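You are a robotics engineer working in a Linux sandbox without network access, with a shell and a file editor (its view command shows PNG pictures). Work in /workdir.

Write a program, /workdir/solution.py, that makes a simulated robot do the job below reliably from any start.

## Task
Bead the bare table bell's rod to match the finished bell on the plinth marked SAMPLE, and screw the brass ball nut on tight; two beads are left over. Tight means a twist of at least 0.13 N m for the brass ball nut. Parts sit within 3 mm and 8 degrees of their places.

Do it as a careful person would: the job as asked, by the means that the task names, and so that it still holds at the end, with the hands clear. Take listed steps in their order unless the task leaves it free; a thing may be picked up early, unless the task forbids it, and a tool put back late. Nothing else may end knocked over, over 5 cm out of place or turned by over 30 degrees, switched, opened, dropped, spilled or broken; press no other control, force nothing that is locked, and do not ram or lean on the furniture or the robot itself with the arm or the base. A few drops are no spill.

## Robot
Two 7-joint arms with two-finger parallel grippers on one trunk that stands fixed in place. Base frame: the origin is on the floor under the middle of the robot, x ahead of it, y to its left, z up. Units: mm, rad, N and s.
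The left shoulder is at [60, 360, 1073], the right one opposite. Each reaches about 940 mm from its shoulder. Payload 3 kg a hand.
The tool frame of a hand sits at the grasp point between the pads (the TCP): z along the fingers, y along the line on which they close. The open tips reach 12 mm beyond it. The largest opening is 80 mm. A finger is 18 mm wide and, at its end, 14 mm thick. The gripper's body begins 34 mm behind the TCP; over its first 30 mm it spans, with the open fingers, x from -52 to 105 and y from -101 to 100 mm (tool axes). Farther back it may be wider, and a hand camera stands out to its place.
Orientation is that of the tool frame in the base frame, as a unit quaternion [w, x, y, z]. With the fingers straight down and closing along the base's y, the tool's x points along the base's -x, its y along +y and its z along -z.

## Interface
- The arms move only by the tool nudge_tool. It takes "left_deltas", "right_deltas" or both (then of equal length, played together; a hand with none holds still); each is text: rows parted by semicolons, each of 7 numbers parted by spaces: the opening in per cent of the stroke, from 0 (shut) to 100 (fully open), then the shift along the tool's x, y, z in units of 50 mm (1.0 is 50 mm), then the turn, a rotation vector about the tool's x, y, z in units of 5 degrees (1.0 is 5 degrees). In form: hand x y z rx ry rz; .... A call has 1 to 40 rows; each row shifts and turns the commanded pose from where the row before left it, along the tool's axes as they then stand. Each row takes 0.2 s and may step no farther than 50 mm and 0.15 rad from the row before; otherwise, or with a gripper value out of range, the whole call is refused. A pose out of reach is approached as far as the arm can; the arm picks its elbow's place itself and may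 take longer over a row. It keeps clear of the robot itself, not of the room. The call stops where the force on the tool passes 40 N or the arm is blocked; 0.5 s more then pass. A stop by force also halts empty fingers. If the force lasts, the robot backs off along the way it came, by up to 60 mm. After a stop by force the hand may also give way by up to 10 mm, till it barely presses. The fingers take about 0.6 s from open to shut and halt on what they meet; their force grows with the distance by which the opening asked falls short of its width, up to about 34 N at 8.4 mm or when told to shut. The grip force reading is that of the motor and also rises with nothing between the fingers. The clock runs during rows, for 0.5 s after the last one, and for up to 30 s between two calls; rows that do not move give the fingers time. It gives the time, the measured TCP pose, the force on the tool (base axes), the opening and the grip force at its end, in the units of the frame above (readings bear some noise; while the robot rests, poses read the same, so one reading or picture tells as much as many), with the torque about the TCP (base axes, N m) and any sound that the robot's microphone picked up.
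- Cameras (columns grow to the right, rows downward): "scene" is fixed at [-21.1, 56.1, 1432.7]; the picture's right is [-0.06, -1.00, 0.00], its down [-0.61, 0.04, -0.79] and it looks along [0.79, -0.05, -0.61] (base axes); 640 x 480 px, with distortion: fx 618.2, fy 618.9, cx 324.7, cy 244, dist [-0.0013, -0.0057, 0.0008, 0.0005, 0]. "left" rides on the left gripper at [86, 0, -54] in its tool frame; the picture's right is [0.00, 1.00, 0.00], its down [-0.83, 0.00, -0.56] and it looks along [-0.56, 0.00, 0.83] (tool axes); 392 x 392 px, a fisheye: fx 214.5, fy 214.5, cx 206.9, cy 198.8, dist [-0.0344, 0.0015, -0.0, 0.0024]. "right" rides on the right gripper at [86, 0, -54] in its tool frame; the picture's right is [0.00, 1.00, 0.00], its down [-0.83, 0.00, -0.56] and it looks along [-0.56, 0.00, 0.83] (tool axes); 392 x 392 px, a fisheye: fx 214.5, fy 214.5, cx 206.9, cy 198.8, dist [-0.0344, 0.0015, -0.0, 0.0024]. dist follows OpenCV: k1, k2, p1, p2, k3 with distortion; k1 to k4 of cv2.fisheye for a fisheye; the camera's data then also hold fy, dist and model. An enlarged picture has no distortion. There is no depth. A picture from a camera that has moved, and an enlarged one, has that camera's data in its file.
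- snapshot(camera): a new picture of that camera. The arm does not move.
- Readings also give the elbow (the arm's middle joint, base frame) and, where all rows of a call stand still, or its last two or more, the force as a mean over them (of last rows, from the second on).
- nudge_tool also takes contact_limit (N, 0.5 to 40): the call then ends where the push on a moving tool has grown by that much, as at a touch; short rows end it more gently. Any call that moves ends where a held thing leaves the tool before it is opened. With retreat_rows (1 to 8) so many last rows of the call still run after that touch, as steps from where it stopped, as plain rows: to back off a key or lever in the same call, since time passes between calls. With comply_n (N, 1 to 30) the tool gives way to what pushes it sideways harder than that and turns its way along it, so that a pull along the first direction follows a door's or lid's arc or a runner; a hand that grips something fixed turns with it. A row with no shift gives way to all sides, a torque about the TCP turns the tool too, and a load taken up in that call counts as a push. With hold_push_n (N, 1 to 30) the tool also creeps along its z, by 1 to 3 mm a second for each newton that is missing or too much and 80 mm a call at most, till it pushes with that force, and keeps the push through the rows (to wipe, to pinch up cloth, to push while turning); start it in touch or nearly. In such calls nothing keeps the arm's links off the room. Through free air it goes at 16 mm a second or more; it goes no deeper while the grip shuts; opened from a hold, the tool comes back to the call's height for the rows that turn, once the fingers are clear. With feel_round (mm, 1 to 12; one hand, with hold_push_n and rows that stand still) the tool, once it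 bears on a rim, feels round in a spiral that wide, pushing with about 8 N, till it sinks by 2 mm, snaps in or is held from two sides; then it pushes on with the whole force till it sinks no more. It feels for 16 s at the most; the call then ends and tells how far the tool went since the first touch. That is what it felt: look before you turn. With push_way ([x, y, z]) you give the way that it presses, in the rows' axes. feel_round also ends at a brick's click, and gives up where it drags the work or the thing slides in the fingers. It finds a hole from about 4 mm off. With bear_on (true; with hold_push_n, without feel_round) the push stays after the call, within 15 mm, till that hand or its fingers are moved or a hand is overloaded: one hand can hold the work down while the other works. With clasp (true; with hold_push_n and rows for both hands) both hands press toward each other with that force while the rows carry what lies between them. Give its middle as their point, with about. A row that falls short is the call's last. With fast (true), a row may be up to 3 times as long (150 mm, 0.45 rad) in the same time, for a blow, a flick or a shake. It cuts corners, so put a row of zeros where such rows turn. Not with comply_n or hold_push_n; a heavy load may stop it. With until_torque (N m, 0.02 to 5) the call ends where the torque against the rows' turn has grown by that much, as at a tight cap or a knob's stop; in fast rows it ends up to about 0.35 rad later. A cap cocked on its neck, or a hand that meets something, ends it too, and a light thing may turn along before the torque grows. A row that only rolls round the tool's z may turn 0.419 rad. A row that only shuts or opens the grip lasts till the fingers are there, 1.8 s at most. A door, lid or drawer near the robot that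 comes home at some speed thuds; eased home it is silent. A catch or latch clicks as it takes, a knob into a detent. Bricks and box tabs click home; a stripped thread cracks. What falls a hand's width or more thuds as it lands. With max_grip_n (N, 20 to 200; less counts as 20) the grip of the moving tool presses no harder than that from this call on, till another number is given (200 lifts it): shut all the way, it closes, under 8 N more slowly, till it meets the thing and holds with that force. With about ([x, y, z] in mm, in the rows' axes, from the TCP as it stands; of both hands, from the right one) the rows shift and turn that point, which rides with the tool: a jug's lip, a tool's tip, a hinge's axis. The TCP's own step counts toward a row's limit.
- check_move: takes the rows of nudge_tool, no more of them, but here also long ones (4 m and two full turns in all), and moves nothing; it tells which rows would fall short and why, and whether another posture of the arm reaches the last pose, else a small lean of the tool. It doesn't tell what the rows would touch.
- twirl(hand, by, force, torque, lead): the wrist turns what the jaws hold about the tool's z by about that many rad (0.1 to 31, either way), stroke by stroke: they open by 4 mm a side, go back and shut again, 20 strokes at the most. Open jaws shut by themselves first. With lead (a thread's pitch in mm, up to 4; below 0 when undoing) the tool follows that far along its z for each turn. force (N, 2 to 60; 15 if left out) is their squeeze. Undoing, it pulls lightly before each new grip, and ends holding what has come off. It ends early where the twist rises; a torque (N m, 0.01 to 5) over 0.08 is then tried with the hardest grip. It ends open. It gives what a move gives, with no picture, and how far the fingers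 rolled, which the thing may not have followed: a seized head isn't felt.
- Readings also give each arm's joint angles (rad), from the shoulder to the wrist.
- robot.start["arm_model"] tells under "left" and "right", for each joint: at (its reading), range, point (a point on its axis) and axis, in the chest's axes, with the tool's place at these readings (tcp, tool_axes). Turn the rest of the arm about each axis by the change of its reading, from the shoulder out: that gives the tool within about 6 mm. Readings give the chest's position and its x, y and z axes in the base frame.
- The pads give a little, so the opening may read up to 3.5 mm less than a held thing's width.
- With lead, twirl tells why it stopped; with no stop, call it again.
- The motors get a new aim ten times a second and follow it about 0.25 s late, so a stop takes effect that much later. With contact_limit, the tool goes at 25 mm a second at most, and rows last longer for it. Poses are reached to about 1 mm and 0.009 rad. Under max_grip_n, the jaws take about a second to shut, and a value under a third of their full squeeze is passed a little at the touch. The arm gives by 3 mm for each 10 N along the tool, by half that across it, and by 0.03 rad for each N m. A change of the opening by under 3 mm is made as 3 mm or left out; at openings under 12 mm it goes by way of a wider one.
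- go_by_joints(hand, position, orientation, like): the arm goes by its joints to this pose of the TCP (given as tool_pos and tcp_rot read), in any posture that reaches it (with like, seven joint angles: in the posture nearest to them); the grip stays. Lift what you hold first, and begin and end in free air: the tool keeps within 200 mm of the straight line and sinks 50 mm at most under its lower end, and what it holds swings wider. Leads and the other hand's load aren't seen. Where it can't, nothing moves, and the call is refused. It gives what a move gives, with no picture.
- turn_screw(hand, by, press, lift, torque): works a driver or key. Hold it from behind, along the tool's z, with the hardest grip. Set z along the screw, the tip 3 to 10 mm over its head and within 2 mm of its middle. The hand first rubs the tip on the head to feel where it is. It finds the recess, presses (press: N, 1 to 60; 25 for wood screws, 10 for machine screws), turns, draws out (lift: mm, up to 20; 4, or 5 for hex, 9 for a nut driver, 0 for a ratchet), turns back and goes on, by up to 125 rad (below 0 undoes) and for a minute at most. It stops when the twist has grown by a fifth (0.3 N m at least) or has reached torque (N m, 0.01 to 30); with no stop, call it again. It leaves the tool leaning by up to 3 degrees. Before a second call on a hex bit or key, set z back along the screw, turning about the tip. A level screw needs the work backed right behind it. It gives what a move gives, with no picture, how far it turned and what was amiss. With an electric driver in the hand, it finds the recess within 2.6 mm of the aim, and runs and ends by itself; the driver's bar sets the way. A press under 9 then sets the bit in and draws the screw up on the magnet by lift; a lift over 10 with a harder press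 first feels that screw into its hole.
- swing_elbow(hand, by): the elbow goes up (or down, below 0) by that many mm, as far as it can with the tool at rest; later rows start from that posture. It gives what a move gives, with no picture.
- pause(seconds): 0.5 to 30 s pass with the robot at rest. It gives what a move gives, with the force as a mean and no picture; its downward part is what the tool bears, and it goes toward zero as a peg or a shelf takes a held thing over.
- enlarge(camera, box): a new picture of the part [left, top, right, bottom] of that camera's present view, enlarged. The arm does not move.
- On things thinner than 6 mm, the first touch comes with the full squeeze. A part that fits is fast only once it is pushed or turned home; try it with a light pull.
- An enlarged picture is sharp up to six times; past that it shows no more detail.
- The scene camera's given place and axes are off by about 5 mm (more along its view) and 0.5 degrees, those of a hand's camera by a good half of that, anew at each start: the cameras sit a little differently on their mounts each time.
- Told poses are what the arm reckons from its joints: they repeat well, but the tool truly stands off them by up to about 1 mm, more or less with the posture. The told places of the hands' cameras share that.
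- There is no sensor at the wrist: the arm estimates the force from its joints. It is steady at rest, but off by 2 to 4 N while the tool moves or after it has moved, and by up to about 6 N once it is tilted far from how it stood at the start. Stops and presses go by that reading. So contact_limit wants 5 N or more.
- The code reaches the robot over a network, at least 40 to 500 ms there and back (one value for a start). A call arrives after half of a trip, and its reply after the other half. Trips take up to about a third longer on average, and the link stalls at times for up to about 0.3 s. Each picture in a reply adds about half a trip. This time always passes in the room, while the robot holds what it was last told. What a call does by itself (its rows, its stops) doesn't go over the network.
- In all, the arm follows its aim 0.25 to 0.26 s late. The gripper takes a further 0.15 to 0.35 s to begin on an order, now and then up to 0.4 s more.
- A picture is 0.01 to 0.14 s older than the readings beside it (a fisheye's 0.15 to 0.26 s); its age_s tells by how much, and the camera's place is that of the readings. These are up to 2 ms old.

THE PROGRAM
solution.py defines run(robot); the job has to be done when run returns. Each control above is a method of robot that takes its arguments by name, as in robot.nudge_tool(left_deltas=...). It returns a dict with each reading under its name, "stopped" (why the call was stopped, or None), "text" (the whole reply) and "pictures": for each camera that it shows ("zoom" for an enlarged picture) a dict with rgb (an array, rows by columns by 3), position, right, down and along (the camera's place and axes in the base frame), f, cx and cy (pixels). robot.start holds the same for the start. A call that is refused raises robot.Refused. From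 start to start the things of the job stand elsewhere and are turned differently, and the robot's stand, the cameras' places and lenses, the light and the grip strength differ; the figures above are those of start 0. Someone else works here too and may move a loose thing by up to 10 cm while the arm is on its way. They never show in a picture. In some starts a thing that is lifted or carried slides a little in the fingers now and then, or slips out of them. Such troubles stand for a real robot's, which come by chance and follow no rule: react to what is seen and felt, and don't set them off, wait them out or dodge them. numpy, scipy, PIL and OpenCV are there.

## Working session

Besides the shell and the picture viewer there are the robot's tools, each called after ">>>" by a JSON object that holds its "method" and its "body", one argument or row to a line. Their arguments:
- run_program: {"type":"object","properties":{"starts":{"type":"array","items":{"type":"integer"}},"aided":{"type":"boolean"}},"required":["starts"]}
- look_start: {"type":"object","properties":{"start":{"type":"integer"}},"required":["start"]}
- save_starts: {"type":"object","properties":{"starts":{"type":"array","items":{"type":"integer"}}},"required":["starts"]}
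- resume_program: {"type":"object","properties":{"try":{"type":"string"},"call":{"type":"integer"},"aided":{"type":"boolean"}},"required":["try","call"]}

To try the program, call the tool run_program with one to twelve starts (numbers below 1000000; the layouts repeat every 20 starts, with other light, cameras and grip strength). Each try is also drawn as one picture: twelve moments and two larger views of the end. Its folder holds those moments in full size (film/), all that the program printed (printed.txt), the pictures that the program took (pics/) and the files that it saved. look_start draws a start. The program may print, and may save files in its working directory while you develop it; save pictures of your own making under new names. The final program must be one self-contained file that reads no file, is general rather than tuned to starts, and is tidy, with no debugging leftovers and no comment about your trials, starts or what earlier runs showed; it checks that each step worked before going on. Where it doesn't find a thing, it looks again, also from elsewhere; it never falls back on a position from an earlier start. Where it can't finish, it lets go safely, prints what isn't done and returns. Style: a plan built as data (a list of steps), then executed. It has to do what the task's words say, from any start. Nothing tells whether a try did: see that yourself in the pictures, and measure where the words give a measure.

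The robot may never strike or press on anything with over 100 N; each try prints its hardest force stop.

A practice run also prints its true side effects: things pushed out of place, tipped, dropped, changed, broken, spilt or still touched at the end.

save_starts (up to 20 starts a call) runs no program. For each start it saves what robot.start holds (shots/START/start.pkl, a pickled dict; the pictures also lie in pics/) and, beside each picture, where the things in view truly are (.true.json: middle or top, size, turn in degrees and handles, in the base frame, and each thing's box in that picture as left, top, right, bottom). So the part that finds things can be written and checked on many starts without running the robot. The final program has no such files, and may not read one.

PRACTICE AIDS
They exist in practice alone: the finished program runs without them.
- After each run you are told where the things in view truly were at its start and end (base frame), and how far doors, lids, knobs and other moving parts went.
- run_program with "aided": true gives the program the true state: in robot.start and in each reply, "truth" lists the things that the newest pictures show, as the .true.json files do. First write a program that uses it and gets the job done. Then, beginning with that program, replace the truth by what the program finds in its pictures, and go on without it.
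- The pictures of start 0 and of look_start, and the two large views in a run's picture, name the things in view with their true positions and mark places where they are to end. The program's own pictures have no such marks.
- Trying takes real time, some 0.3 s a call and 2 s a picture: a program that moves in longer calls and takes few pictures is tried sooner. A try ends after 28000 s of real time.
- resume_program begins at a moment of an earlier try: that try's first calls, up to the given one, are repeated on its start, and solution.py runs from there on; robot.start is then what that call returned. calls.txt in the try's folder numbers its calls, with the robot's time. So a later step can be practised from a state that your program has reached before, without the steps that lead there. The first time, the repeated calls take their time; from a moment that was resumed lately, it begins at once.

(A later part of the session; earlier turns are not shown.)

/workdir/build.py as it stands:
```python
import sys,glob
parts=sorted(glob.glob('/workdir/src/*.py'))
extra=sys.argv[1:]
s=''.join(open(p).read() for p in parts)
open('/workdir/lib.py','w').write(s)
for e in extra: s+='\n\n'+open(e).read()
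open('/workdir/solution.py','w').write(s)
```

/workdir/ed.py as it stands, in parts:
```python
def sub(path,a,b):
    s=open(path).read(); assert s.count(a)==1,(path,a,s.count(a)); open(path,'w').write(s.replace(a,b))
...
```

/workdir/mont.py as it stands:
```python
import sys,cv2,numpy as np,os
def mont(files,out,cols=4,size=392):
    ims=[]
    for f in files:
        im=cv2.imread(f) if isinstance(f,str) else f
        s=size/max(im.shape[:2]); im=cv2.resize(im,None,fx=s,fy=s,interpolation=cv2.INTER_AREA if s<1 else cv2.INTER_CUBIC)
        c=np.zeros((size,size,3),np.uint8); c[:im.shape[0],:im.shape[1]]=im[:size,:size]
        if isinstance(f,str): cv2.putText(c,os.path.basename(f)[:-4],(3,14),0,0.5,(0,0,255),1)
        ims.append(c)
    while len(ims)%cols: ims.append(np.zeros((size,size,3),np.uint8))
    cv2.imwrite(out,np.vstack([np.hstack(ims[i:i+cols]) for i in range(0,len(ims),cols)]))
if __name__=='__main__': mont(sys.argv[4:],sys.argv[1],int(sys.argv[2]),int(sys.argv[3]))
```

```bash
cd /workdir; cat src/e_poses.py; sed -n 1,260p src/f_job.py
```

```text
# ---------------------------------------------------------------- choosing poses

TILTS = (-20, 45)
SIGHT_LINE = np.outer(np.arange(12.0, 45.0, 4.0), unit(CAMERA_PLACE))
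Grasp = namedtuple("Grasp", "merit hand pose opening")


def yaws(hand, place, pitch):
    return hand.middle_yaw(place) + np.arange(-150.0, 151.0, pitch)


def comfort(gap):
    """What a gap round the fingers is worth."""
    return np.interp(gap, [-3.0, 0.0, 1.0, 3.0, 6.0], [-40.0, -14.0, 2.0, 8.0, 10.0])


def approaches(hand, part):
    """Yaws and tilts to take a part in, with their costs. Fingers that close square to its axis can stand it up."""
    lean = between(part.axis, UP)
    extra = 0.0 if lean < UPRIGHT else 12.0 + 0.15 * lean
    ways = [(yaw, 0.0, extra) for yaw in yaws(hand, part.centre, 7.5)]
    ways += [(yaw, tilt, extra + 12.0 + 0.1 * abs(tilt)) for yaw in yaws(hand, part.centre, 15.0) for tilt in (-20, -15, 15, 30)]
    for side, tilt in product((1, -1), range(TILTS[0], TILTS[1] + 1, 5)) if lean >= UPRIGHT else ():
        if (yaw := hand.wrist_yaw(part.centre, bearing(side * part.axis))) is not None:
            upright = tilt - side * lean
            ways.append((yaw, tilt, 0.3 * abs(upright - np.clip(upright, *TILTS)) + 0.02 * np.hypot(tilt, upright)))
    detour = 0.0 if hand.side == "right" else 8.0 if lean < UPRIGHT else 1.0
    return [(yaw, tilt, cost + detour + 2.0 * hand.strain(Pose(part.centre, yaw))) for yaw, tilt, cost in ways]


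def grasps(hand, part, ground):
    """The best grasp for each approach to the part that has room."""
    def grasp(yaw, tilt, cost, depth, aside, gap):
        rot = attitude(yaw, tilt)
        pos = part.centre - rot @ [aside, 0.0, depth]
        lift = max(part.bottom + 1.5 - pos[2] - (fingers(0.0, 0.0) @ rot[2]).min(), 0.0) / -rot[2, 2]
        pose, depth, width = Pose(pos - lift * rot[:, 2], yaw, tilt), depth + lift, part.breadth(rot[:, 1])
        cost += 0.3 * depth + 6.0 * max(depth - 8.5, 0.0) + 0.24 * aside ** 2 + 0.002 * abs(yaw - hand.yaw)
        cost += sum(6.0 * bell_curve(np.linalg.norm([*(pose.pos - other.pos), wrap(2 * (yaw - other.yaw)) / 15,
                                                    (tilt - other.tilt) / 5]), 2.0) for other in hand.blocked)
        cost += 8.0 * (ground.room(Pose(part.centre, yaw, tilt), SIGHT_LINE) <= 0.0)
        merit = comfort(ground.room(pose, fingers(width, width + 2 * gap))) + 0.3 * gap - cost
        return Grasp(merit, hand, pose, width + 2 * gap)

    choices = list(product((3.0, 4.5, 6.0, 7.5, 8.5), (0.0, -2.5, 2.5, -5.0, 5.0), (5.0, 3.0)))
    found = [max((grasp(*way, *choice) for choice in choices), key=lambda option: option.merit)
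             for way in approaches(hand, part) if ground.allows(hand, Pose(part.centre + 8.5 * UP, *way[:2]))]
    return [option._replace(merit=option.merit + min(ground.room(option.pose), 30.0) / 8)
            for option in found if ground.allows(hand, option.pose)]


def settings(hand, ground, board):
    """Poses that stand the held part on a free spot of the board, best first."""
    held = hand.held
    upright = np.degrees(np.arctan2(held.axis[0], -held.axis[2]))
    tilt = float(np.clip(upright, *TILTS))
    if held.kind is NUT and 28.0 < abs(upright - tilt) < 80.0:  # it would roll off, where on its side it rests
        tilt = float(np.clip(upright - 80.0 * np.sign(upright), *TILTS))
    lowest = max(held.kind.depth(attitude(0.0, tilt) @ held.axis) - (attitude(0.0, tilt) @ held.centre)[2] + 0.5,
                 1.5 - (fingers(0.0, 0.0) @ attitude(0.0, tilt)[2]).min())
    found = []
    for spot in grid(at(board.mean(axis=0), BOARD_TOP), 90.0, 10.0):
        free = min(ground.gap(spot[None] + 2.0 * UP), cv2.pointPolygonTest(board, spot[:2].tolist(), True) + 10.0, 45.0)
        if free > 25.0 and apart(spot, SHOULDER) < EASY_REACH - 10.0:
            for yaw in yaws(hand, spot, 30.0)[1:-1]:
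                pose = Pose(at(spot - attitude(yaw, tilt) @ held.centre, BOARD_TOP + lowest), yaw, tilt)
                room = min(ground.room(pose) / 2, ground.room(pose, fingers(hand.width, hand.width + 12.0)), 15.0)
                if room > 3.0 and ground.allows(hand, pose):
                    found.append((free + room - 0.02 * abs(yaw - hand.yaw) - 0.02 * hand.span(spot), pose))
    return [pose for _, pose in sorted(found, key=lambda pair: -pair[0])]


def free_arc(ground, place, turns):
    """The longest run of these yaws through which a hand can turn at that place."""
    free = [ground.room(Pose(place, yaw)) > 3.0 for yaw in turns]
    runs = [[yaw for yaw, _ in run] for clear, run in groupby(zip(turns, free), key=lambda pair: pair[1]) if clear]
    if not runs or len(arc := max(runs, key=len)) < 4:
        raise Trouble("there is no room to turn the nut")
    return arc[0], arc[-1]


def side_grips(ground, foot):
    """Ways for the left hand to hold the bell from the side, best first: the poses from on high to the grip."""
    found = []
    for way in np.arange(-150.0, 31.0, 5.0):
        grip, before = (Pose(foot + 51.0 * UP - back * heading(way), way + 180.0, 77.0) for back in (4.0, 25.0))
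        room = min(*(ground.room(pose, points) for pose in (grip, before) for points in (BODY, fingers(STROKE, STROKE))), 12.0)
        for yaw in (grip.yaw, grip.yaw - 360.0):
            poses = [pose._replace(yaw=yaw) for pose in (at_height(before, LOOKOUT + 40.0), before, grip)]
            found.append((room - 0.03 * abs(way + 90.0), poses))
    return [poses for _, poses in sorted(found, key=lambda pair: -pair[0])]


def first_in_reach(options, reached, what):
    """The first of the options that a hand reaches."""
    for option in filter(reached, options[:80]):
        return option
    raise Trouble(f"there is no way to {what}")


# ---------------------------------------------------------------- the job

SURVEYS = (((370, -170, 0), (370, 170, 0), (570, 170, 0), (570, -170, 0)),  # x, y and yaw of the right hand
           ((450, -200, 60), (450, 80, 70), (640, 120, 190), (720, -150, 170)))
SURVEY_HEIGHT = 1050.0
SURVEY_TILES = ([47, 92, 207, 252], [207, 92, 367, 252])
HOVER = ROD_TIP + 33.0
TOUCH = 8.0
THREAD_PITCH = 0.8
NUT_OPENING = 30.5
NUT_MOUTH = 3.5  # the rod goes so far into the nut before the thread takes
NUT_DEPTH = 4.5  # of the nut's middle below the TCP
TIGHT = 0.15  # a little more than is asked for


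def to_tool(part, view):
    return replace(part, centre=view.tool_rot.T @ (part.centre - view.tool_pos), axis=view.tool_rot.T @ part.axis)


def from_tool(part, view):
    return replace(part, centre=view.tool_pos + view.tool_rot @ part.centre, axis=view.tool_rot @ part.axis)


def in_fingers(held, view, spread):
    """The held part as the view shows it between the pads, in the tool's frame; it has turned only if it plainly has."""
    def behind_pads(points, _):
        return abs((points - view.tool_pos) @ view.tool_rot[:, 1]) > 0.75 * held.kind.radius

    def best(turning):
        starts = (Part(held.kind, held.centre + [0.0, 0.0, slide], held.axis) for slide in (0.0, -3.0, 3.0))
        return max((refine(from_tool(start, view), [view], (2.0, 1.2, 0.8, 0.6), turning, spread, behind_pads)
                    for start in list(starts)[:3 if spread[2] > 1 else 1]), key=lambda part: part.score)

    seen, turned = best(False), best(True)
    if turned.score > seen.score + 0.15 and between(turned.axis, seen.axis) > UPRIGHT:
        seen = turned
    if seen.edge < 0.3:
        raise Trouble(f"the {held.kind.name} does not show in the fingers")
    return to_tool(seen, view)


class Job:
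    """What is known of the table, and the steps of the work."""

    def __init__(self, robot):
        self.link = Link(robot)
        self.left, self.right = Hand(self.link, "left"), Hand(self.link, "right")
        self.bell = self.sample = self.board = None
        self.overview, self.sightings, self.surveys = [], [], 0
        self.order = ()
        self.offered = 0  # how many parts have been brought to the rod
        self.nut_height = None
        self.way_out = None  # for the left hand, while it is at the bell

    # ---- looking

    def place_camera(self, side):
        """Find where a hand's camera sits by its own pads, and park the hand."""
        hand = getattr(self, side)
        shift = camera_shift([hand.picture(hand.pos + hand.rot @ [9.0, 47.0 * way, -3.0], 12.0) for way in (-1, 1)])
        hand.travel(hand.parked._replace(yaw=0.0 if shift is not None else hand.yaw + 20.0))
        if shift is None:
            raise Trouble(f"the {side} camera does not show the pads")
        hand.mount = shift

    def aim_camera(self, hand):
        """Find how a hand's camera is turned, by a bead that plainly stands either on the board or beside it."""
        for kind, sighting in product((BLUE, PURPLE, WHITE, TEAL, RED), self.sightings):
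            inside = cv2.pointPolygonTest(self.board, sighting.place[:2].tolist(), True)
            if kind not in sighting.kinds or abs(inside) < 8.0 or sighting.score < 0.4 or hand.span(sighting.place) > EASY_REACH:
                continue
            bead = Part(kind, at(sighting.place, (BOARD_TOP if inside > 0 else TABLE) + kind.foot))
            views = self.views_from(hand, self.round_poses(hand, bead.centre), bead.centre, 30.0)
            if (mount := camera_mount(views, bead, hand.mount)) is not None:
                hand.mount, hand.aimed = mount, True
                return
        self.survey()
        raise Trouble(f"the {hand.side} camera could not be aimed")

    def views_from(self, hand, poses, point, radius):
        views = []
        for pose in poses:
            self.use(hand).travel(pose)
            views.append(hand.picture(point, radius))
        return views

    def round_poses(self, hand, place):
        """Three poses from which the camera sees the place from three sides."""
        turns = np.array([-110.0, 0.0, 110.0]) * np.sign(hand.middle_yaw(place) - hand.yaw + 1e-3)
        above = hand.shoulder + (place - hand.shoulder) * min(1.0, (EASY_REACH - 15.0) / hand.span(place))
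        return [Pose(at(above, LOOKOUT), hand.middle_yaw(place) + turn) for turn in turns]

    def survey(self):
        """Look over the whole table, each time from other places, for the bells, the board and the loose parts."""
        hand = self.use(self.right)
        self.overview = []
        for x, y, yaw in SURVEYS[self.surveys % len(SURVEYS)]:
            hand.travel(Pose(np.array([x, y, SURVEY_HEIGHT]), yaw))
            self.overview += [hand.enlarge(box) for box in SURVEY_TILES]
        self.surveys += 1
        self.read_overview()

    def read_overview(self):
        for view in self.overview:
            view.remount(self.right.mount)
        bells = find_bells(self.overview)
        self.watch_board(self.overview)
        if bells is None or self.board is None:
            raise Trouble("the two bells and the board are not all in sight")
        if self.bell is None or apart(bells[0], self.bell) > 4.0:
            self.bell = bells[0]
        self.sample = bells[1]
        self.sightings = sight_parts(self.overview, bells)

    def learn_table(self):
        self.survey()
        self.aim_camera(self.right)
        self.read_overview()

    def watch_board(self, views):
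        if (board := find_board(views)) is not None:
            self.board = board

    def watch_bell(self, views):
        """Follow the bare bell if the views show it elsewhere; tells whether they show it at all."""
        feet = [foot for foot, score in bell_peaks(views, self.bell, 130.0) if score > 0.6 and apart(foot, self.sample) > 70.0]
        if feet and apart(feet[0], self.bell) > 4.0:
            self.bell = feet[0]
        return bool(feet)

    def find_bell(self):
        """Look for the bare bell round its last place, and then all over the table."""
        for pose in self.round_poses(self.right, self.bell):
            self.right.travel(pose)
            if self.watch_bell([self.right.picture(self.bell, 140.0)]):
                return
        self.survey()

    def ground(self, middle, views=(), ignored=(), reach=200.0):
        return Ground(middle, reach, self.board, (self.bell, self.sample), views, ignored)

    def read_bell(self, foot):
        """The beads on a finished bell from the bottom up, by views from three sides."""
        toward = bearing(foot - self.right.shoulder) + 25.0 * (self.surveys % 2)
        poses = [Pose(at(foot, LOOKOUT + 20.0) - 90.0 * heading(yaw), yaw) for yaw in toward + np.array([-50.0, 0.0, 50.0])]
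        views = self.views_from(self.right, poses, foot + 75.0 * UP, 95.0)
        order, showing = read_beads(views, bell_foot(views, foot))
        if showing < 0.15:
            self.survey()
            raise Trouble("the beads do not show plainly")
        return order

    def read_sample(self):
        self.order = self.read_bell(self.sample)
        print("The sample has, from the bottom:", ", ".join(kind.name for kind in self.order))

    def look_at(self, sighting):
        """A close look from three sides: the part that lies at the place, or None, and wide views."""
        far = self.right.span(sighting.place) > max(EASY_REACH + 10.0, self.left.span(sighting.place))
        hand = self.use(self.left if far else self.right)
        if not hand.aimed:
            self.aim_camera(hand)
        close, wide = [], []
        for pose in self.round_poses(hand, sighting.place):
            hand.travel(pose)
            close.append(hand.picture(sighting.place, 36.0))
            wide.append(hand.picture(sighting.place, 130.0))
        self.watch_bell(wide)
        parts = []
        for kind in sighting.kinds:
            centre, score = spot_near(kind, close, at(sighting.place, TABLE + kind.foot), 18.0, np.arange(0.0, 25.0, 3.0))
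            parts += [fit(kind, close, centre)] if score > 0.25 else []
        part = max(parts, key=credit, default=None)
        return (part if part and part.score > 0.45 else None), wide

    def find(self, kind):
        """A loose part of that kind and the ground round it."""
        for again in range(3):
            if again:
                self.survey()
            for sighting in [s for s in self.sightings if kind in s.kinds]:
                if min(hand.span(sighting.place) for hand in (self.left, self.right)) > EASY_REACH + 120.0:
                    continue
                part, views = self.look_at(sighting)
                self.sightings.remove(sighting)
                if part and part.kind is kind:
                    return steadied(part), self.ground(part.centre, views, [part])
                if part:
                    self.sightings.insert(0, Sighting([part.kind], part.centre))
        raise Trouble(f"no {kind.name} is in sight")

    # ---- handling the parts

    def use(self, hand):
        """Park the other hand."""
        other = self.left if hand is self.right else self.right
        if apart(other.pos, other.parked.pos) > 20.0 and self.way_out is None:
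            other.travel(other.parked)
        return hand

    def pick(self, part, options):
        """Take the part by the best of these grasps and lift it; returns the hand that has it."""
        name = part.kind.name
        grasp = first_in_reach(options, lambda option: option.hand.reaches_down(option.pose), f"take the {name}")
        hand = self.use(grasp.hand)
        hand.opening = grasp.opening
        hand.travel(at_height(grasp.pose, LOOKOUT))
        for lift, step in ((28.0, 5.0), (0.0, 3.0)):
            if hand.move(at_height(grasp.pose, grasp.pose.pos[2] + lift), touch=TOUCH, step=step):
                hand.blocked.append(grasp.pose)
                self.sightings.insert(0, Sighting([part.kind], part.centre))
                raise Trouble(f"something is in the way to the {name}")
            if not lift:
                hand.settle(grasp.pose)
            view = hand.picture(part.centre, 18.0)
            seen = refine(part, [view], (2.5, 2.0, 1.2, 0.8), turning=False, spread=(3.0, 3.0, 3.0))
            if seen.edge < 0.35 or np.linalg.norm(np.array(view.across(part.centre)) @ (seen.centre - part.centre)) > 3.0:
                raise Trouble(f"the {name} is no longer where it was")
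        seen = refine(part, [view], (2.0, 1.2, 0.8), turning=False, spread=(0.02, 0.02, 3.0))
        hand.grip(0.0)
        across = heading(grasp.pose.yaw + 90.0)
        if not -5.0 - 12.0 * abs(part.axis @ across) < hand.width - part.breadth(across) < 1.5:
            raise Trouble(f"the fingers did not close on the {name}")
        hand.taken, hand.held = grasp.pose, to_tool(seen, view)
        view = hand.picture(part.centre, 18.0)
        hand.held = in_fingers(to_tool(seen, view), view, (3.0, 3.0, 0.02))
        hand.rise()
        return hand

    def put(self, hand, pose):
        """Lower the held part to the pose, or till it touches, and leave it there."""
        hand.travel(at_height(pose, LOOKOUT))
        hand.go(at_height(pose, pose.pos[2] + 12.0), touch=TOUCH, step=5.0)
        hand.move(pose, touch=TOUCH, step=1.5)
        place, kind = hand.pos + hand.rot @ hand.held.centre, hand.held.kind
        self.let_go(hand)
        self.sightings.insert(0, Sighting([kind], place))
        hand.rise()

    def let_go(self, hand):
        hand.held = None
        hand.grip(hand.width + 11.0)

    def stand_up(self, hand):
        """Set the held part down upright where the right hand can take it."""
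        middle = at(self.board.mean(axis=0), BOARD_TOP)
        views = self.views_from(hand, self.round_poses(hand, middle), middle, 130.0)
        self.watch_bell(views)
        self.watch_board(views)
        options = settings(hand, self.ground(middle, views, reach=280.0), self.board)
        self.put(hand, first_in_reach(options, hand.reaches_down, "set the part down"))

    def fetch(self, kind):
        """Get a part of that kind into the right hand, standing straight."""
        for _ in range(6):
            part, ground = self.find(kind)
            options = sorted(grasps(self.right, part, ground) + grasps(self.left, part, ground), key=lambda grasp: -grasp.merit)
            if apart(part.centre, self.bell) < (56.0 if options else 100.0):
```

```bash
cd /workdir; sed -n 260,520p src/f_job.py; cat t_bv.py; cat t_bf.py; cat ed.py; cat dev/trace.py
```

```text
            if apart(part.centre, self.bell) < (56.0 if options else 100.0):
                self.slide_bell(part, ground)
                continue
            hand = self.pick(part, options)
            if hand is self.right and between(part.axis, UP) < UPRIGHT and between(hand.held.axis, -UP) < UPRIGHT:
                return
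            self.stand_up(hand)
        raise Trouble(f"the {kind.name} will not stand up")

    # ---- the rod

    def sight_rod(self, bare, choose_yaw):
        """Hover over the rod: its tip, the yaw to work in, and the last view."""
        hand = self.right
        for _ in range(3):
            yaw = choose_yaw(self.ground(self.bell))
            turns = np.array([120.0, 60.0, 0.0]) * np.sign(hand.middle_yaw(self.bell) - yaw + 1e-3)
            hand.travel(Pose(at(self.bell, LOOKOUT), yaw + turns[0]))
            views = []
            for turn in turns:
                hand.go(Pose(at(self.bell, HOVER), yaw + turn))
                views.append(hand.picture(at(self.bell, ROD_TIP + 10.0), 32.0))
            if (tip := find_rod(views, self.bell, min(bare, 20.0))) is not None:
                self.bell = at(tip, TABLE)
                return tip, yaw, views[-1]
            self.find_bell()
        raise Trouble("the rod is not in sight")

    def offer(self, count, choose_yaw):
        """Bring the held part's hole over the rod's tip and a little way on; returns how far."""
        hand = self.right
        bare = ROD_TIP - TABLE - BELL_HEIGHT - sum(kind.height for kind in self.order[:count - 1]) - 1.5
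        tip, yaw, view = self.sight_rod(bare, choose_yaw)
        held = hand.held = in_fingers(hand.held, view, (0.02, 0.02, 3.0))
        if between(held.axis, -UP) > UPRIGHT:
            raise Trouble(f"the {held.kind.name} has turned in the fingers")
        self.offered = count
        for aside in (0.0, 1.5, -1.5, 3.0, -3.0):
            meeting = tip - attitude(yaw) @ (held.centre + held.kind.end(-1) * held.axis + [aside, 0.0, 0.0])
            hand.go(Pose(meeting + 3.0 * UP, yaw), step=8.0)
            hand.settle(Pose(meeting + 3.0 * UP, yaw))
            hand.move(Pose(meeting - 6.0 * UP, yaw), touch=6.0, step=1.2)
            if (depth := meeting[2] - hand.pos[2]) > 1.8:
                return depth
            hand.go(at_height(hand.pose, meeting[2] + 3.0))
        raise Trouble(f"the {held.kind.name} does not go on the rod")

    def thread(self, count):
        """Put the sample's bead of that number on the rod."""
        hand, bead = self.right, stacked(self.order[:count], self.bell)[-1]
        if self.offered == count and self.on_rod(bead):
            return
        self.fetch(bead.kind)
        lowest = max(ROD_TIP - 26.0, bead.bottom + FINGER_TIP + 2.0, bead.centre[2] + hand.held.centre[2] + 1.5)
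        self.offer(count, lambda ground: max(yaws(hand, self.bell, 10.0)[1:-1], key=lambda yaw: min(
            ground.room(Pose(at(self.bell, lowest), yaw)), 20.0) - 0.01 * abs(yaw - hand.middle_yaw(self.bell))))
        hand.move(at_height(hand.pose, lowest), touch=TOUCH, step=3.0)
        if bell_scores([hand.picture(self.bell + 25.0 * UP, 55.0)], self.bell[None])[0] < 0.5:
            raise Trouble("the bell is no longer under the bead")
        self.let_go(hand)
        if not self.on_rod(bead):
            raise Trouble(f"the {bead.kind.name} does not show on the rod")

    def on_rod(self, part):
        """The part as it shows on the rod at about its height, or None."""
        hand = self.right
        for again in range(2):
            if again:
                self.find_bell()
            part = replace(part, centre=at(self.bell, part.centre[2]))
            poses = [Pose(at(self.bell, LOOKOUT), yaw) for yaw in hand.middle_yaw(self.bell) + np.array([-60.0, 60.0])]
            views = self.views_from(hand, poses[::1 - 2 * again], part.centre, 26.0)
            seen = refine(part, views, (3.0, 2.0, 1.2, 0.8), turning=False, spread=(3.0, 3.0, 3.0))
            colour = np.mean([view.ring(part.kind.colour, seen.centre[None], 0.6 * part.kind.radius) for view in views])
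            if seen.edge > 0.4 and colour > 0.25 and abs(seen.centre[2] - part.centre[2]) < 4.0:
                self.bell = at(seen.centre, TABLE)
                return seen
        return None

    # ---- the nut

    def nut_seat(self):
        return stacked((*self.order, NUT), self.bell)[-1].centre

    def nut_arc(self, ground):
        return free_arc(ground, self.nut_seat() + (NUT_DEPTH - 4.0) * UP, yaws(self.right, self.bell, 5.0))

    def nut_on_rod(self):
        return self.on_rod(Part(NUT, at(self.bell, self.nut_height)))

    def reach_for_nut(self, yaw):
        """Bring the open fingers round the nut, from above if they are not there."""
        hand, pose = self.right, Pose(at(self.bell, self.nut_height + NUT_DEPTH), yaw)
        hand.opening = NUT_OPENING
        if hand.pos[2] > HOVER:
            hand.travel(at_height(pose, LOOKOUT))
            hand.go(pose, touch=TOUCH, step=4.0)
        else:
            hand.go(pose)
        hand.settle(pose, 0.5)

    def screw(self, angle):
        """Press the gripped nut down, turn it and open the fingers."""
        hand, count = self.right, int(np.ceil(angle / 23.0))
        start = hand.yaw
        stopped = (hand.nudge([[0.0] * 6] * 4, hold_push_n=8.0)
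                   or hand.nudge([[0.0] * 5 + [angle / count]] * count, -angle, hold_push_n=8.0))
        hand.held = None
        hand.grip(NUT_OPENING)
        self.nut_height = max(self.nut_height - THREAD_PITCH * (start - hand.yaw) / 360.0, self.nut_seat()[2])
        if stopped:
            raise Trouble(f"turning the nut was stopped: {stopped}")

    def start_nut(self):
        """Set the nut on the rod and give it its first turn."""
        if self.offered > THREADED and self.nut_on_rod():
            return
        self.fetch(NUT)
        self.nut_height = ROD_TIP + NUT.foot - NUT_MOUTH
        if self.offer(THREADED + 1, lambda ground: self.nut_arc(ground)[1]) > NUT_MOUTH + 2.0:
            raise Trouble("the rod is no longer under the nut")
        self.screw(self.right.yaw - self.nut_arc(self.ground(self.bell))[0])
        if not self.nut_on_rod():
            raise Trouble("the nut does not show on the rod")

    def run_nut_down(self):
        """Turn the nut to just short of the beads; the push keeps the bell from turning along."""
        hand, (low, high) = self.right, self.nut_arc(self.ground(self.bell))
        while (angle := 360.0 * (self.nut_height - self.nut_seat()[2]) / THREAD_PITCH) > 20.0:
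            self.reach_for_nut(high)
            hand.grip(0.0)
            if not -5.0 < hand.width - 2 * NUT.radius < 1.5:
                self.let_go(hand)
                self.nut_on_rod()
                raise Trouble("the fingers did not close on the nut")
            self.screw(min(angle, high - low))

    def hold_bell(self):
        """Grip the bell from the side with the left hand."""
        self.survey()
        hand = self.use(self.left)
        ground = self.ground(self.bell, self.overview, reach=325.0)
        high, before, grip = first_in_reach(side_grips(ground, self.bell), lambda poses: hand.reaches(*poses), "hold the bell")
        hand.opening = STROKE
        hand.go(high)
        self.way_out = (before, high)
        hand.go(before, touch=10.0, step=5.0)
        hand.go(grip, touch=TOUCH, step=3.0)
        hand.grip(0.0)
        if not 36.0 < hand.width < 50.0:
            raise Trouble("the fingers did not close on the bell")

    def release_bell(self):
        if self.way_out is not None:
            before, high = self.way_out
            self.left.grip(STROKE)
            self.left.go(at_height(before, self.left.pos[2]), high, step=20.0)
            self.way_out = None
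            self.left.travel(self.left.parked)

    def slide_bell(self, part, ground):
        """Slide the bell a little away from a part that lies against it."""
        ways = [heading(bearing(self.bell - part.centre) + turn) for turn in range(-45, 46, 15)]
        way = max(ways, key=lambda way: min(ground.gap(self.bell + [65.0 * way + 2.0 * UP]), 15.0)
                  - 0.1 * apart(self.bell + 25.0 * way, self.board.mean(axis=0)))
        self.hold_bell()
        self.sightings.insert(0, Sighting([part.kind], part.centre))
        start = self.left.pose
        self.left.move(start._replace(pos=start.pos + 25.0 * way), touch=TOUCH, step=2.5)
        shift = at(self.left.pos - start.pos, 0.0)
        self.bell, self.way_out = self.bell + shift, [pose._replace(pos=pose.pos + shift) for pose in self.way_out]
        self.release_bell()

    def twist(self, yaw, torque):
        """One stroke on the nut, round a yaw that clears the left hand; tells whether it met the torque."""
        self.reach_for_nut(yaw + 28.0)
        reply = self.link.call("twirl", hand="right", by=1.0, force=60.0, torque=torque, lead=THREAD_PITCH)
        return "torque asked for" in (reply["stopped"] or "")

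    def tighten(self):
        """Hold the bell and turn the nut till two strokes in a row meet the twist, then a little harder."""
        hand = self.right
        self.hold_bell()
        if not self.nut_on_rod():
            raise Trouble("the nut does not show on the rod")
        yaw = min(self.left.pose.yaw + 180.0 * np.arange(-3, 3), key=lambda yaw: abs(yaw - hand.middle_yaw(self.bell)))
        self.reach_for_nut(yaw)
        if not any(self.twist(yaw, TIGHT) and self.twist(yaw, TIGHT) for _ in range(40)):
            raise Trouble("the nut does not get tight")
        self.twist(yaw, 1.2 * TIGHT)
        self.reach_for_nut(yaw)
        hand.travel(hand.parked)
        self.release_bell()

    def compare(self):
        """See that the bell has the sample's beads, with the nut down on them."""
        nut = self.nut_on_rod()
        if not nut or nut.centre[2] > self.nut_seat()[2] + 2.0:
            raise Trouble("the nut does not show on the beads")
        if self.read_bell(self.bell) != self.order:
            raise Trouble("the beads are not the sample's")

    # ---- after trouble, and at the end

    def clear_hands(self):
        """Put back what is held, let go of everything else and lift the hands."""
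        for hand in (self.right, self.left):
            if hand.held and hand.width > 5.0:
                self.put(hand, hand.taken)
            elif hand.opening == 0.0 and not (hand is self.left and self.way_out):
                self.let_go(hand)
            if hand is self.right or self.way_out is None:
                hand.rise()
        self.release_bell()

    def park(self):
        self.clear_hands()
        for hand in (self.right, self.left):
            hand.travel(hand.parked)


Step = namedtuple("Step", "name action arguments tries")
PLAN = [Step("place the left camera", Job.place_camera, ("left",), 3),
        Step("place the right camera", Job.place_camera, ("right",), 3),
        Step("look over the table", Job.learn_table, (), 3),
        Step("read the sample", Job.read_sample, (), 3),
        *(Step(f"thread bead {count}", Job.thread, (count,), 6) for count in range(1, THREADED + 1)),
        Step("start the nut", Job.start_nut, (), 6),
        Step("run the nut down", Job.run_nut_down, (), 3),
        Step("tighten the nut", Job.tighten, (), 4),
        Step("compare the bell with the sample", Job.compare, (), 2)]


def carry_out(job, step, errors):
    """Try a step till it works; tells whether it did."""
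    for again in range(step.tries):
        try:
            if again:
                job.clear_hands()
            step.action(job, *step.arguments)
            return True
        except errors as trouble:
            print(f"{step.name}: {trouble}")
    return False


def run(robot):
    job, errors = Job(robot), (Trouble, robot.Refused)
    undone = list(dropwhile(lambda step: carry_out(job, step, errors), PLAN))
    carry_out(job, Step("take the hands away", Job.park, (), 3), errors)
    print("Not done: " + "; ".join(step.name for step in undone) if undone else "The bell is beaded and its nut is tight.")
import sys,os,re
from dl import *
from lib import *
from mont import mont
np.set_printoptions(precision=2,suppress=True,linewidth=200)
D=load(int(sys.argv[2]),sys.argv[1]); S=[d for d in D if d['tag']=='survey'][:8]; vs=[d['v'] for d in S]
m=[d for d in D if d['tag']=='read_bell' or d['tag']=='look_at'][0]['mount']
for v in vs: v.remount(m)
T=[t for d in S for t in d['truth'] if t['name']=='finished sample bell'][0]; foot=at(T['centre'],PLINTH_TOP)
feet = coloured(vs, "gold", grid(at(FIELD[0],PLINTH_TOP) + 25.0 * UP, FIELD[1], 4.0)) - 25.0 * UP
print([(p,round(s,2)) for p,s in peaks(feet, bell_scores(vs, feet), 0.2, 30.0)]); print(foot,bell_scores(vs,foot[None]),[bell_scores([v],foot[None]).round(2) for v in vs])
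got=find_bells(vs)[1]; print(got,[bell_scores([v],got[None]).round(2) for v in vs]); ims=[]
for v in vs:
    im=v.rgb[...,::-1].copy()
    for f,c in((foot,(0,255,0)),(got,(255,0,255))):
        for u in v.pixels(f+np.concatenate([circle(38,0,30),circle(23,42,20)])): cv2.circle(im,(int(np.clip(u[0],-99,999)),int(np.clip(u[1],-99,999))),1,c,-1)
    ims.append(im)
mont(ims,'v/m.png',4,392)
import sys,os,re
os.environ['OMP_NUM_THREADS']='1'
from dl import *
from lib import *
np.set_printoptions(precision=1,suppress=True,linewidth=200)
for a in sys.argv[1:]:
  for f in sorted(glob.glob('runs/%s_start*'%a)):
    st=int(f.split('start')[1]); L=open(f+'/log.txt').read()
    D=pickle.load(open(f+'/data.pkl','rb')); T={}
    for d in D[:22]:
        for t in d['truth'] or []: T[t['name']]=np.array(t['centre'][:2])
    if 'finished sample bell' not in T: continue
    out=[]
    for m in list(re.finditer(r'find_bells <\w+ \[\[([^\]]*)\], \[([^\]]*)\]',L))[1:4]:
        b,s=(np.array(m[k].split(),float)[:2] for k in(1,2)); out.append('%.0f/%.0f'%(apart(b,T['bare table bell']),apart(s,T['finished sample bell'])))
    print(a,st,' '.join(out),end=' | ')
  print()
def sub(path,a,b):
    s=open(path).read(); assert s.count(a)==1,(path,a,s.count(a)); open(path,'w').write(s.replace(a,b))
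def cut(path,a,b,new):
    s=open(path).read(); i=s.index(a); j=s.index(b,i); open(path,'w').write(s[:i]+new+s[j:])
A,B,P,D,E,J=('src/%s.py'%n for n in('a_core','b_view','c_parts','d_scene','e_poses','f_job')); T='dev/trace.py'
import pickle,time,sys,traceback
np.set_printoptions(precision=2,suppress=True,linewidth=200)
DATA=[]; LOG=[]; STATE={}
def note(*a):
    s=' '.join(str(x) for x in a); LOG.append('%6.1f #%d %s'%(STATE.get('t',0),len(DATA),s))
class Spy:
    def __init__(s,robot): s._r=robot
    def __getattr__(s,k):
        a=getattr(s._r,k)
        if not callable(a) or k in('Refused','check_move'): return a
        def f(**kw):
            z=a(**kw)
            if k=='enlarge':
                p=dict(z['pictures']['zoom']); p['rgb']=cv2.imencode('.png',p['rgb'])[1]; h=kw['camera']
                fr=sys._getframe(1); names=[]
                while fr: names.append(fr.f_code.co_name); fr=fr.f_back
                tag=[n for n in names if n not in('enlarge','picture','<listcomp>','w','views_from')][0]
                DATA.append(dict(tag=tag,hand=h,pic=p,truth=z.get('truth'),mount=getattr(STATE['job'],h).mount.copy()))
            else:
                STATE['t']=z.get('t',0)
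                if k=='twirl': note('twirl',z['stopped'],z['right_tool_pos'],z['right_width'],z['right_wrist_torque'],z['right_force'],[l for l in z['text'].split('\n') if 'roll' in l][:1])
                elif z.get('stopped'): note('STOP',k,z['stopped'],z.get('right_tool_pos'),z.get('left_tool_pos'),z.get('right_force'),z.get('left_force'))
                hp=[l for l in z['text'].split('\n') if 'hardest press' in l]
                if hp and hp!=STATE.get('hp'): STATE['hp']=hp; note('PRESS',hp)
                if k=='go_by_joints': note('joints',kw['hand'],STATE.get('q'+kw['hand']),'->',z[kw['hand']+'_joint angles'],z[kw['hand']+'_tool_pos'])
                for h in('left','right'): STATE['q'+h]=z.get(h+'_joint angles')
                snd=[l for l in z['text'].split('\n') if 'sound' in l.lower() or 'heard' in l.lower()]
                if snd: note('SOUND',snd)
            return z
        return f
def fmt(x):
    if isinstance(x,Part): return '%s c%s a%s lean%.0f e%.2f h%.2f'%(x.kind.name,x.centre,x.axis,between(x.axis,np.sign(x.axis[2])*UP),getattr(x,'edge',-1),getattr(x,'hole',-1))
    if isinstance(x,Kind): return x.name
    if isinstance(x,Sighting): return '%s%s%.2f'%(x.kinds[0].colour,x.place.round(),x.score)
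    if isinstance(x,Pose): return 'P(%s y%.0f t%.0f)'%(x.pos,x.yaw,x.tilt)
    if isinstance(x,(list,tuple)): return '['+', '.join(fmt(y) for y in x if not isinstance(y,View))+']'
    if isinstance(x,(float,np.floating)): return '%.2f'%x
    if isinstance(x,Hand): return x.side
    if isinstance(x,(Ground,View)): return ''
    return str(x)
def traced(fn,name,when=None):
    def w(*a,**k):
        caller=sys._getframe(1).f_code.co_name; t0=time.time()
        r=fn(*a,**k)
        if when is None or caller in when: note(name,'<'+caller,fmt(r) if name!='camera_mount' or r is None else np.r_[r[:3],np.degrees(r[3:])],'(%.1fs)'%(time.time()-t0) if time.time()-t0>1.5 else '')
        return r
    return w
G=globals()
for n,when in dict(camera_shift=None,camera_mount=None,find_bells=None,sight_parts=None,read_beads=None,find_rod=None,in_fingers=None,first_in_reach=None,free_arc=None,
                   fit=('look_at',),refine=('pick','on_rod','find_rod'),bell_scores=('thread',),bell_peaks=('watch_bell',)).items(): G[n]=traced(G[n],n,when)
for n in ('offer',): setattr(Job,n,traced(getattr(Job,n),n))
_init=Job.__init__
def init(self,robot): _init(self,robot); STATE['job']=self
Job.__init__=init
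_grip=Hand.grip
def grip(self,o):
    _grip(self,o)
    if o==0: note('shut',self.side,self.width,self.read('finger_force'),self.pos)
Hand.grip=grip
_print=print
def print(*a): note('>>',*a); _print('%.0f'%STATE.get('t',0),*a)
_carry=carry_out
def carry_out(job,step,errors): note('==',step.name); return _carry(job,step,errors)
_run=run
def run(robot):
    try: _run(Spy(robot))
    except Exception: note(traceback.format_exc()); _print(traceback.format_exc()[-600:])
    finally:
        pickle.dump(DATA,open('data.pkl','wb')); open('log.txt','w').write('\n'.join(LOG)+'\n')
```

```bash
cd /workdir; python3 - <<'E'
from ed import *
sub(J,"seen.edge > 0.4 and colour","seen.edge > 0.3 and colour")
E
python3 build.py dev/trace.py; python3 t_bv.py 036 36; cat dl.py; ls runs | tr '\n' ' '
```

```text
[(array([ 660., -156.,  786.]), 0.54), (array([ 628., -160.,  786.]), 0.34), (array([ 684., -176.,  786.]), 0.33), (array([588., -84., 786.]), 0.32), (array([ 668., -204.,  786.]), 0.26), (array([576., -56., 786.]), 0.21)]
[ 676. -190.  786.] [0.] [array([0.]), array([0.]), array([0.]), array([0.]), array([0.]), array([0.]), array([0.]), array([0.])]
[ 661.89 -159.37  786.  ] [array([0.]), array([0.]), array([0.]), array([0.]), array([0.54]), array([0.]), array([0.]), array([0.])]
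import pickle,cv2,numpy as np,glob
def load(n,run='*'):
    f=sorted(glob.glob('/workdir/runs/%s_start%d/data.pkl'%(run,n)))[-1]
    D=pickle.load(open(f,'rb'))
    for d in D:
        d['pic']['rgb']=cv2.imdecode(d['pic']['rgb'],1)
        for k in('position','right','down','along'): d['pic'][k]=np.array(d['pic'][k],float)
    return views(D)
import lib
class FH:
    def __init__(s): s.mount=np.zeros(6); s.casts=[]
def views(D):
    H={'left':FH(),'right':FH()}
    for d in D:
        if 'mount' in d: H[d['hand']].mount=d['mount']
        if d['tag']!='full': d['v']=lib.View(d['pic'],H[d['hand']])
    return D
def V(d): return d['v']
KN={'brass collar':lib.COLLAR,'large red bead':lib.RED,'white disc bead':lib.WHITE,'teal faceted bead':lib.TEAL,'purple faceted bead':lib.PURPLE,'small yellow bead':lib.YELLOW,'small blue bead':lib.BLUE,'brass ball nut':lib.NUT}
def draw(v,parts,text='',crop=None,size=300):
    im=cv2.resize(v.rgb[...,::-1],None,fx=3,fy=3,interpolation=cv2.INTER_CUBIC)
    for p in parts:
        L=[p.outline(v)]
        e=p.open_end(v)
        if e: L.append(e[0])
        for l in L:
            for u in v.pixels(l): cv2.circle(im,(int(u[0]*3+1),int(u[1]*3+1)),1,(255,0,255),-1)
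    if crop:
        u=v.pixels(parts[0].centre)*3; r=int(3*crop*v.f/np.linalg.norm(parts[0].centre-v.place))
        im=cv2.getRectSubPix(im,(2*r,2*r),(float(u[0]),float(u[1])))
    im=cv2.resize(im,(size,size),interpolation=cv2.INTER_AREA)
    for i,t in enumerate(text.split('\n')): cv2.putText(im,t,(2,12+13*i),0,0.42,(0,0,0),3); cv2.putText(im,t,(2,12+13*i),0,0.42,(255,255,255),1)
    return im
002_start1 003_start1 004_start1 005_start1 006_start6 007_start6 008_start6 009_start6 010_start6 011_start6 012_start6 013_start6 014_start6 015_start6 016_start6 017_start21 017_start22 017_start23 017_start25 017_start31 017_start32 017_start33 017_start34 018_start40 018_start44 018_start47 018_start48 018_start49 018_start50 019_start47 019_start48 020_start48 021_start47 021_start48 021_start50 022_start47 022_start50 023_start6 023_start7 024_start0 024_start4 024_start6 024_start7 024_start8 024_start9 025_start4 026_start4 027_start4 028_start21 028_start22 028_start23 028_start25 028_start31 028_start32 028_start33 028_start34 029_start22 030_start22 031_start41 031_start42 031_start43 031_start51 031_start52 031_start53 032_start60 032_start64 032_start67 032_start69 033_start41 034_start70 034_start75 034_start76 034_start77 035_start30 035_start35 035_start36 035_start37 035_start38 035_start39 036_start36 036_start54 036_start55 036_start56 036_start57 036_start58 
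```

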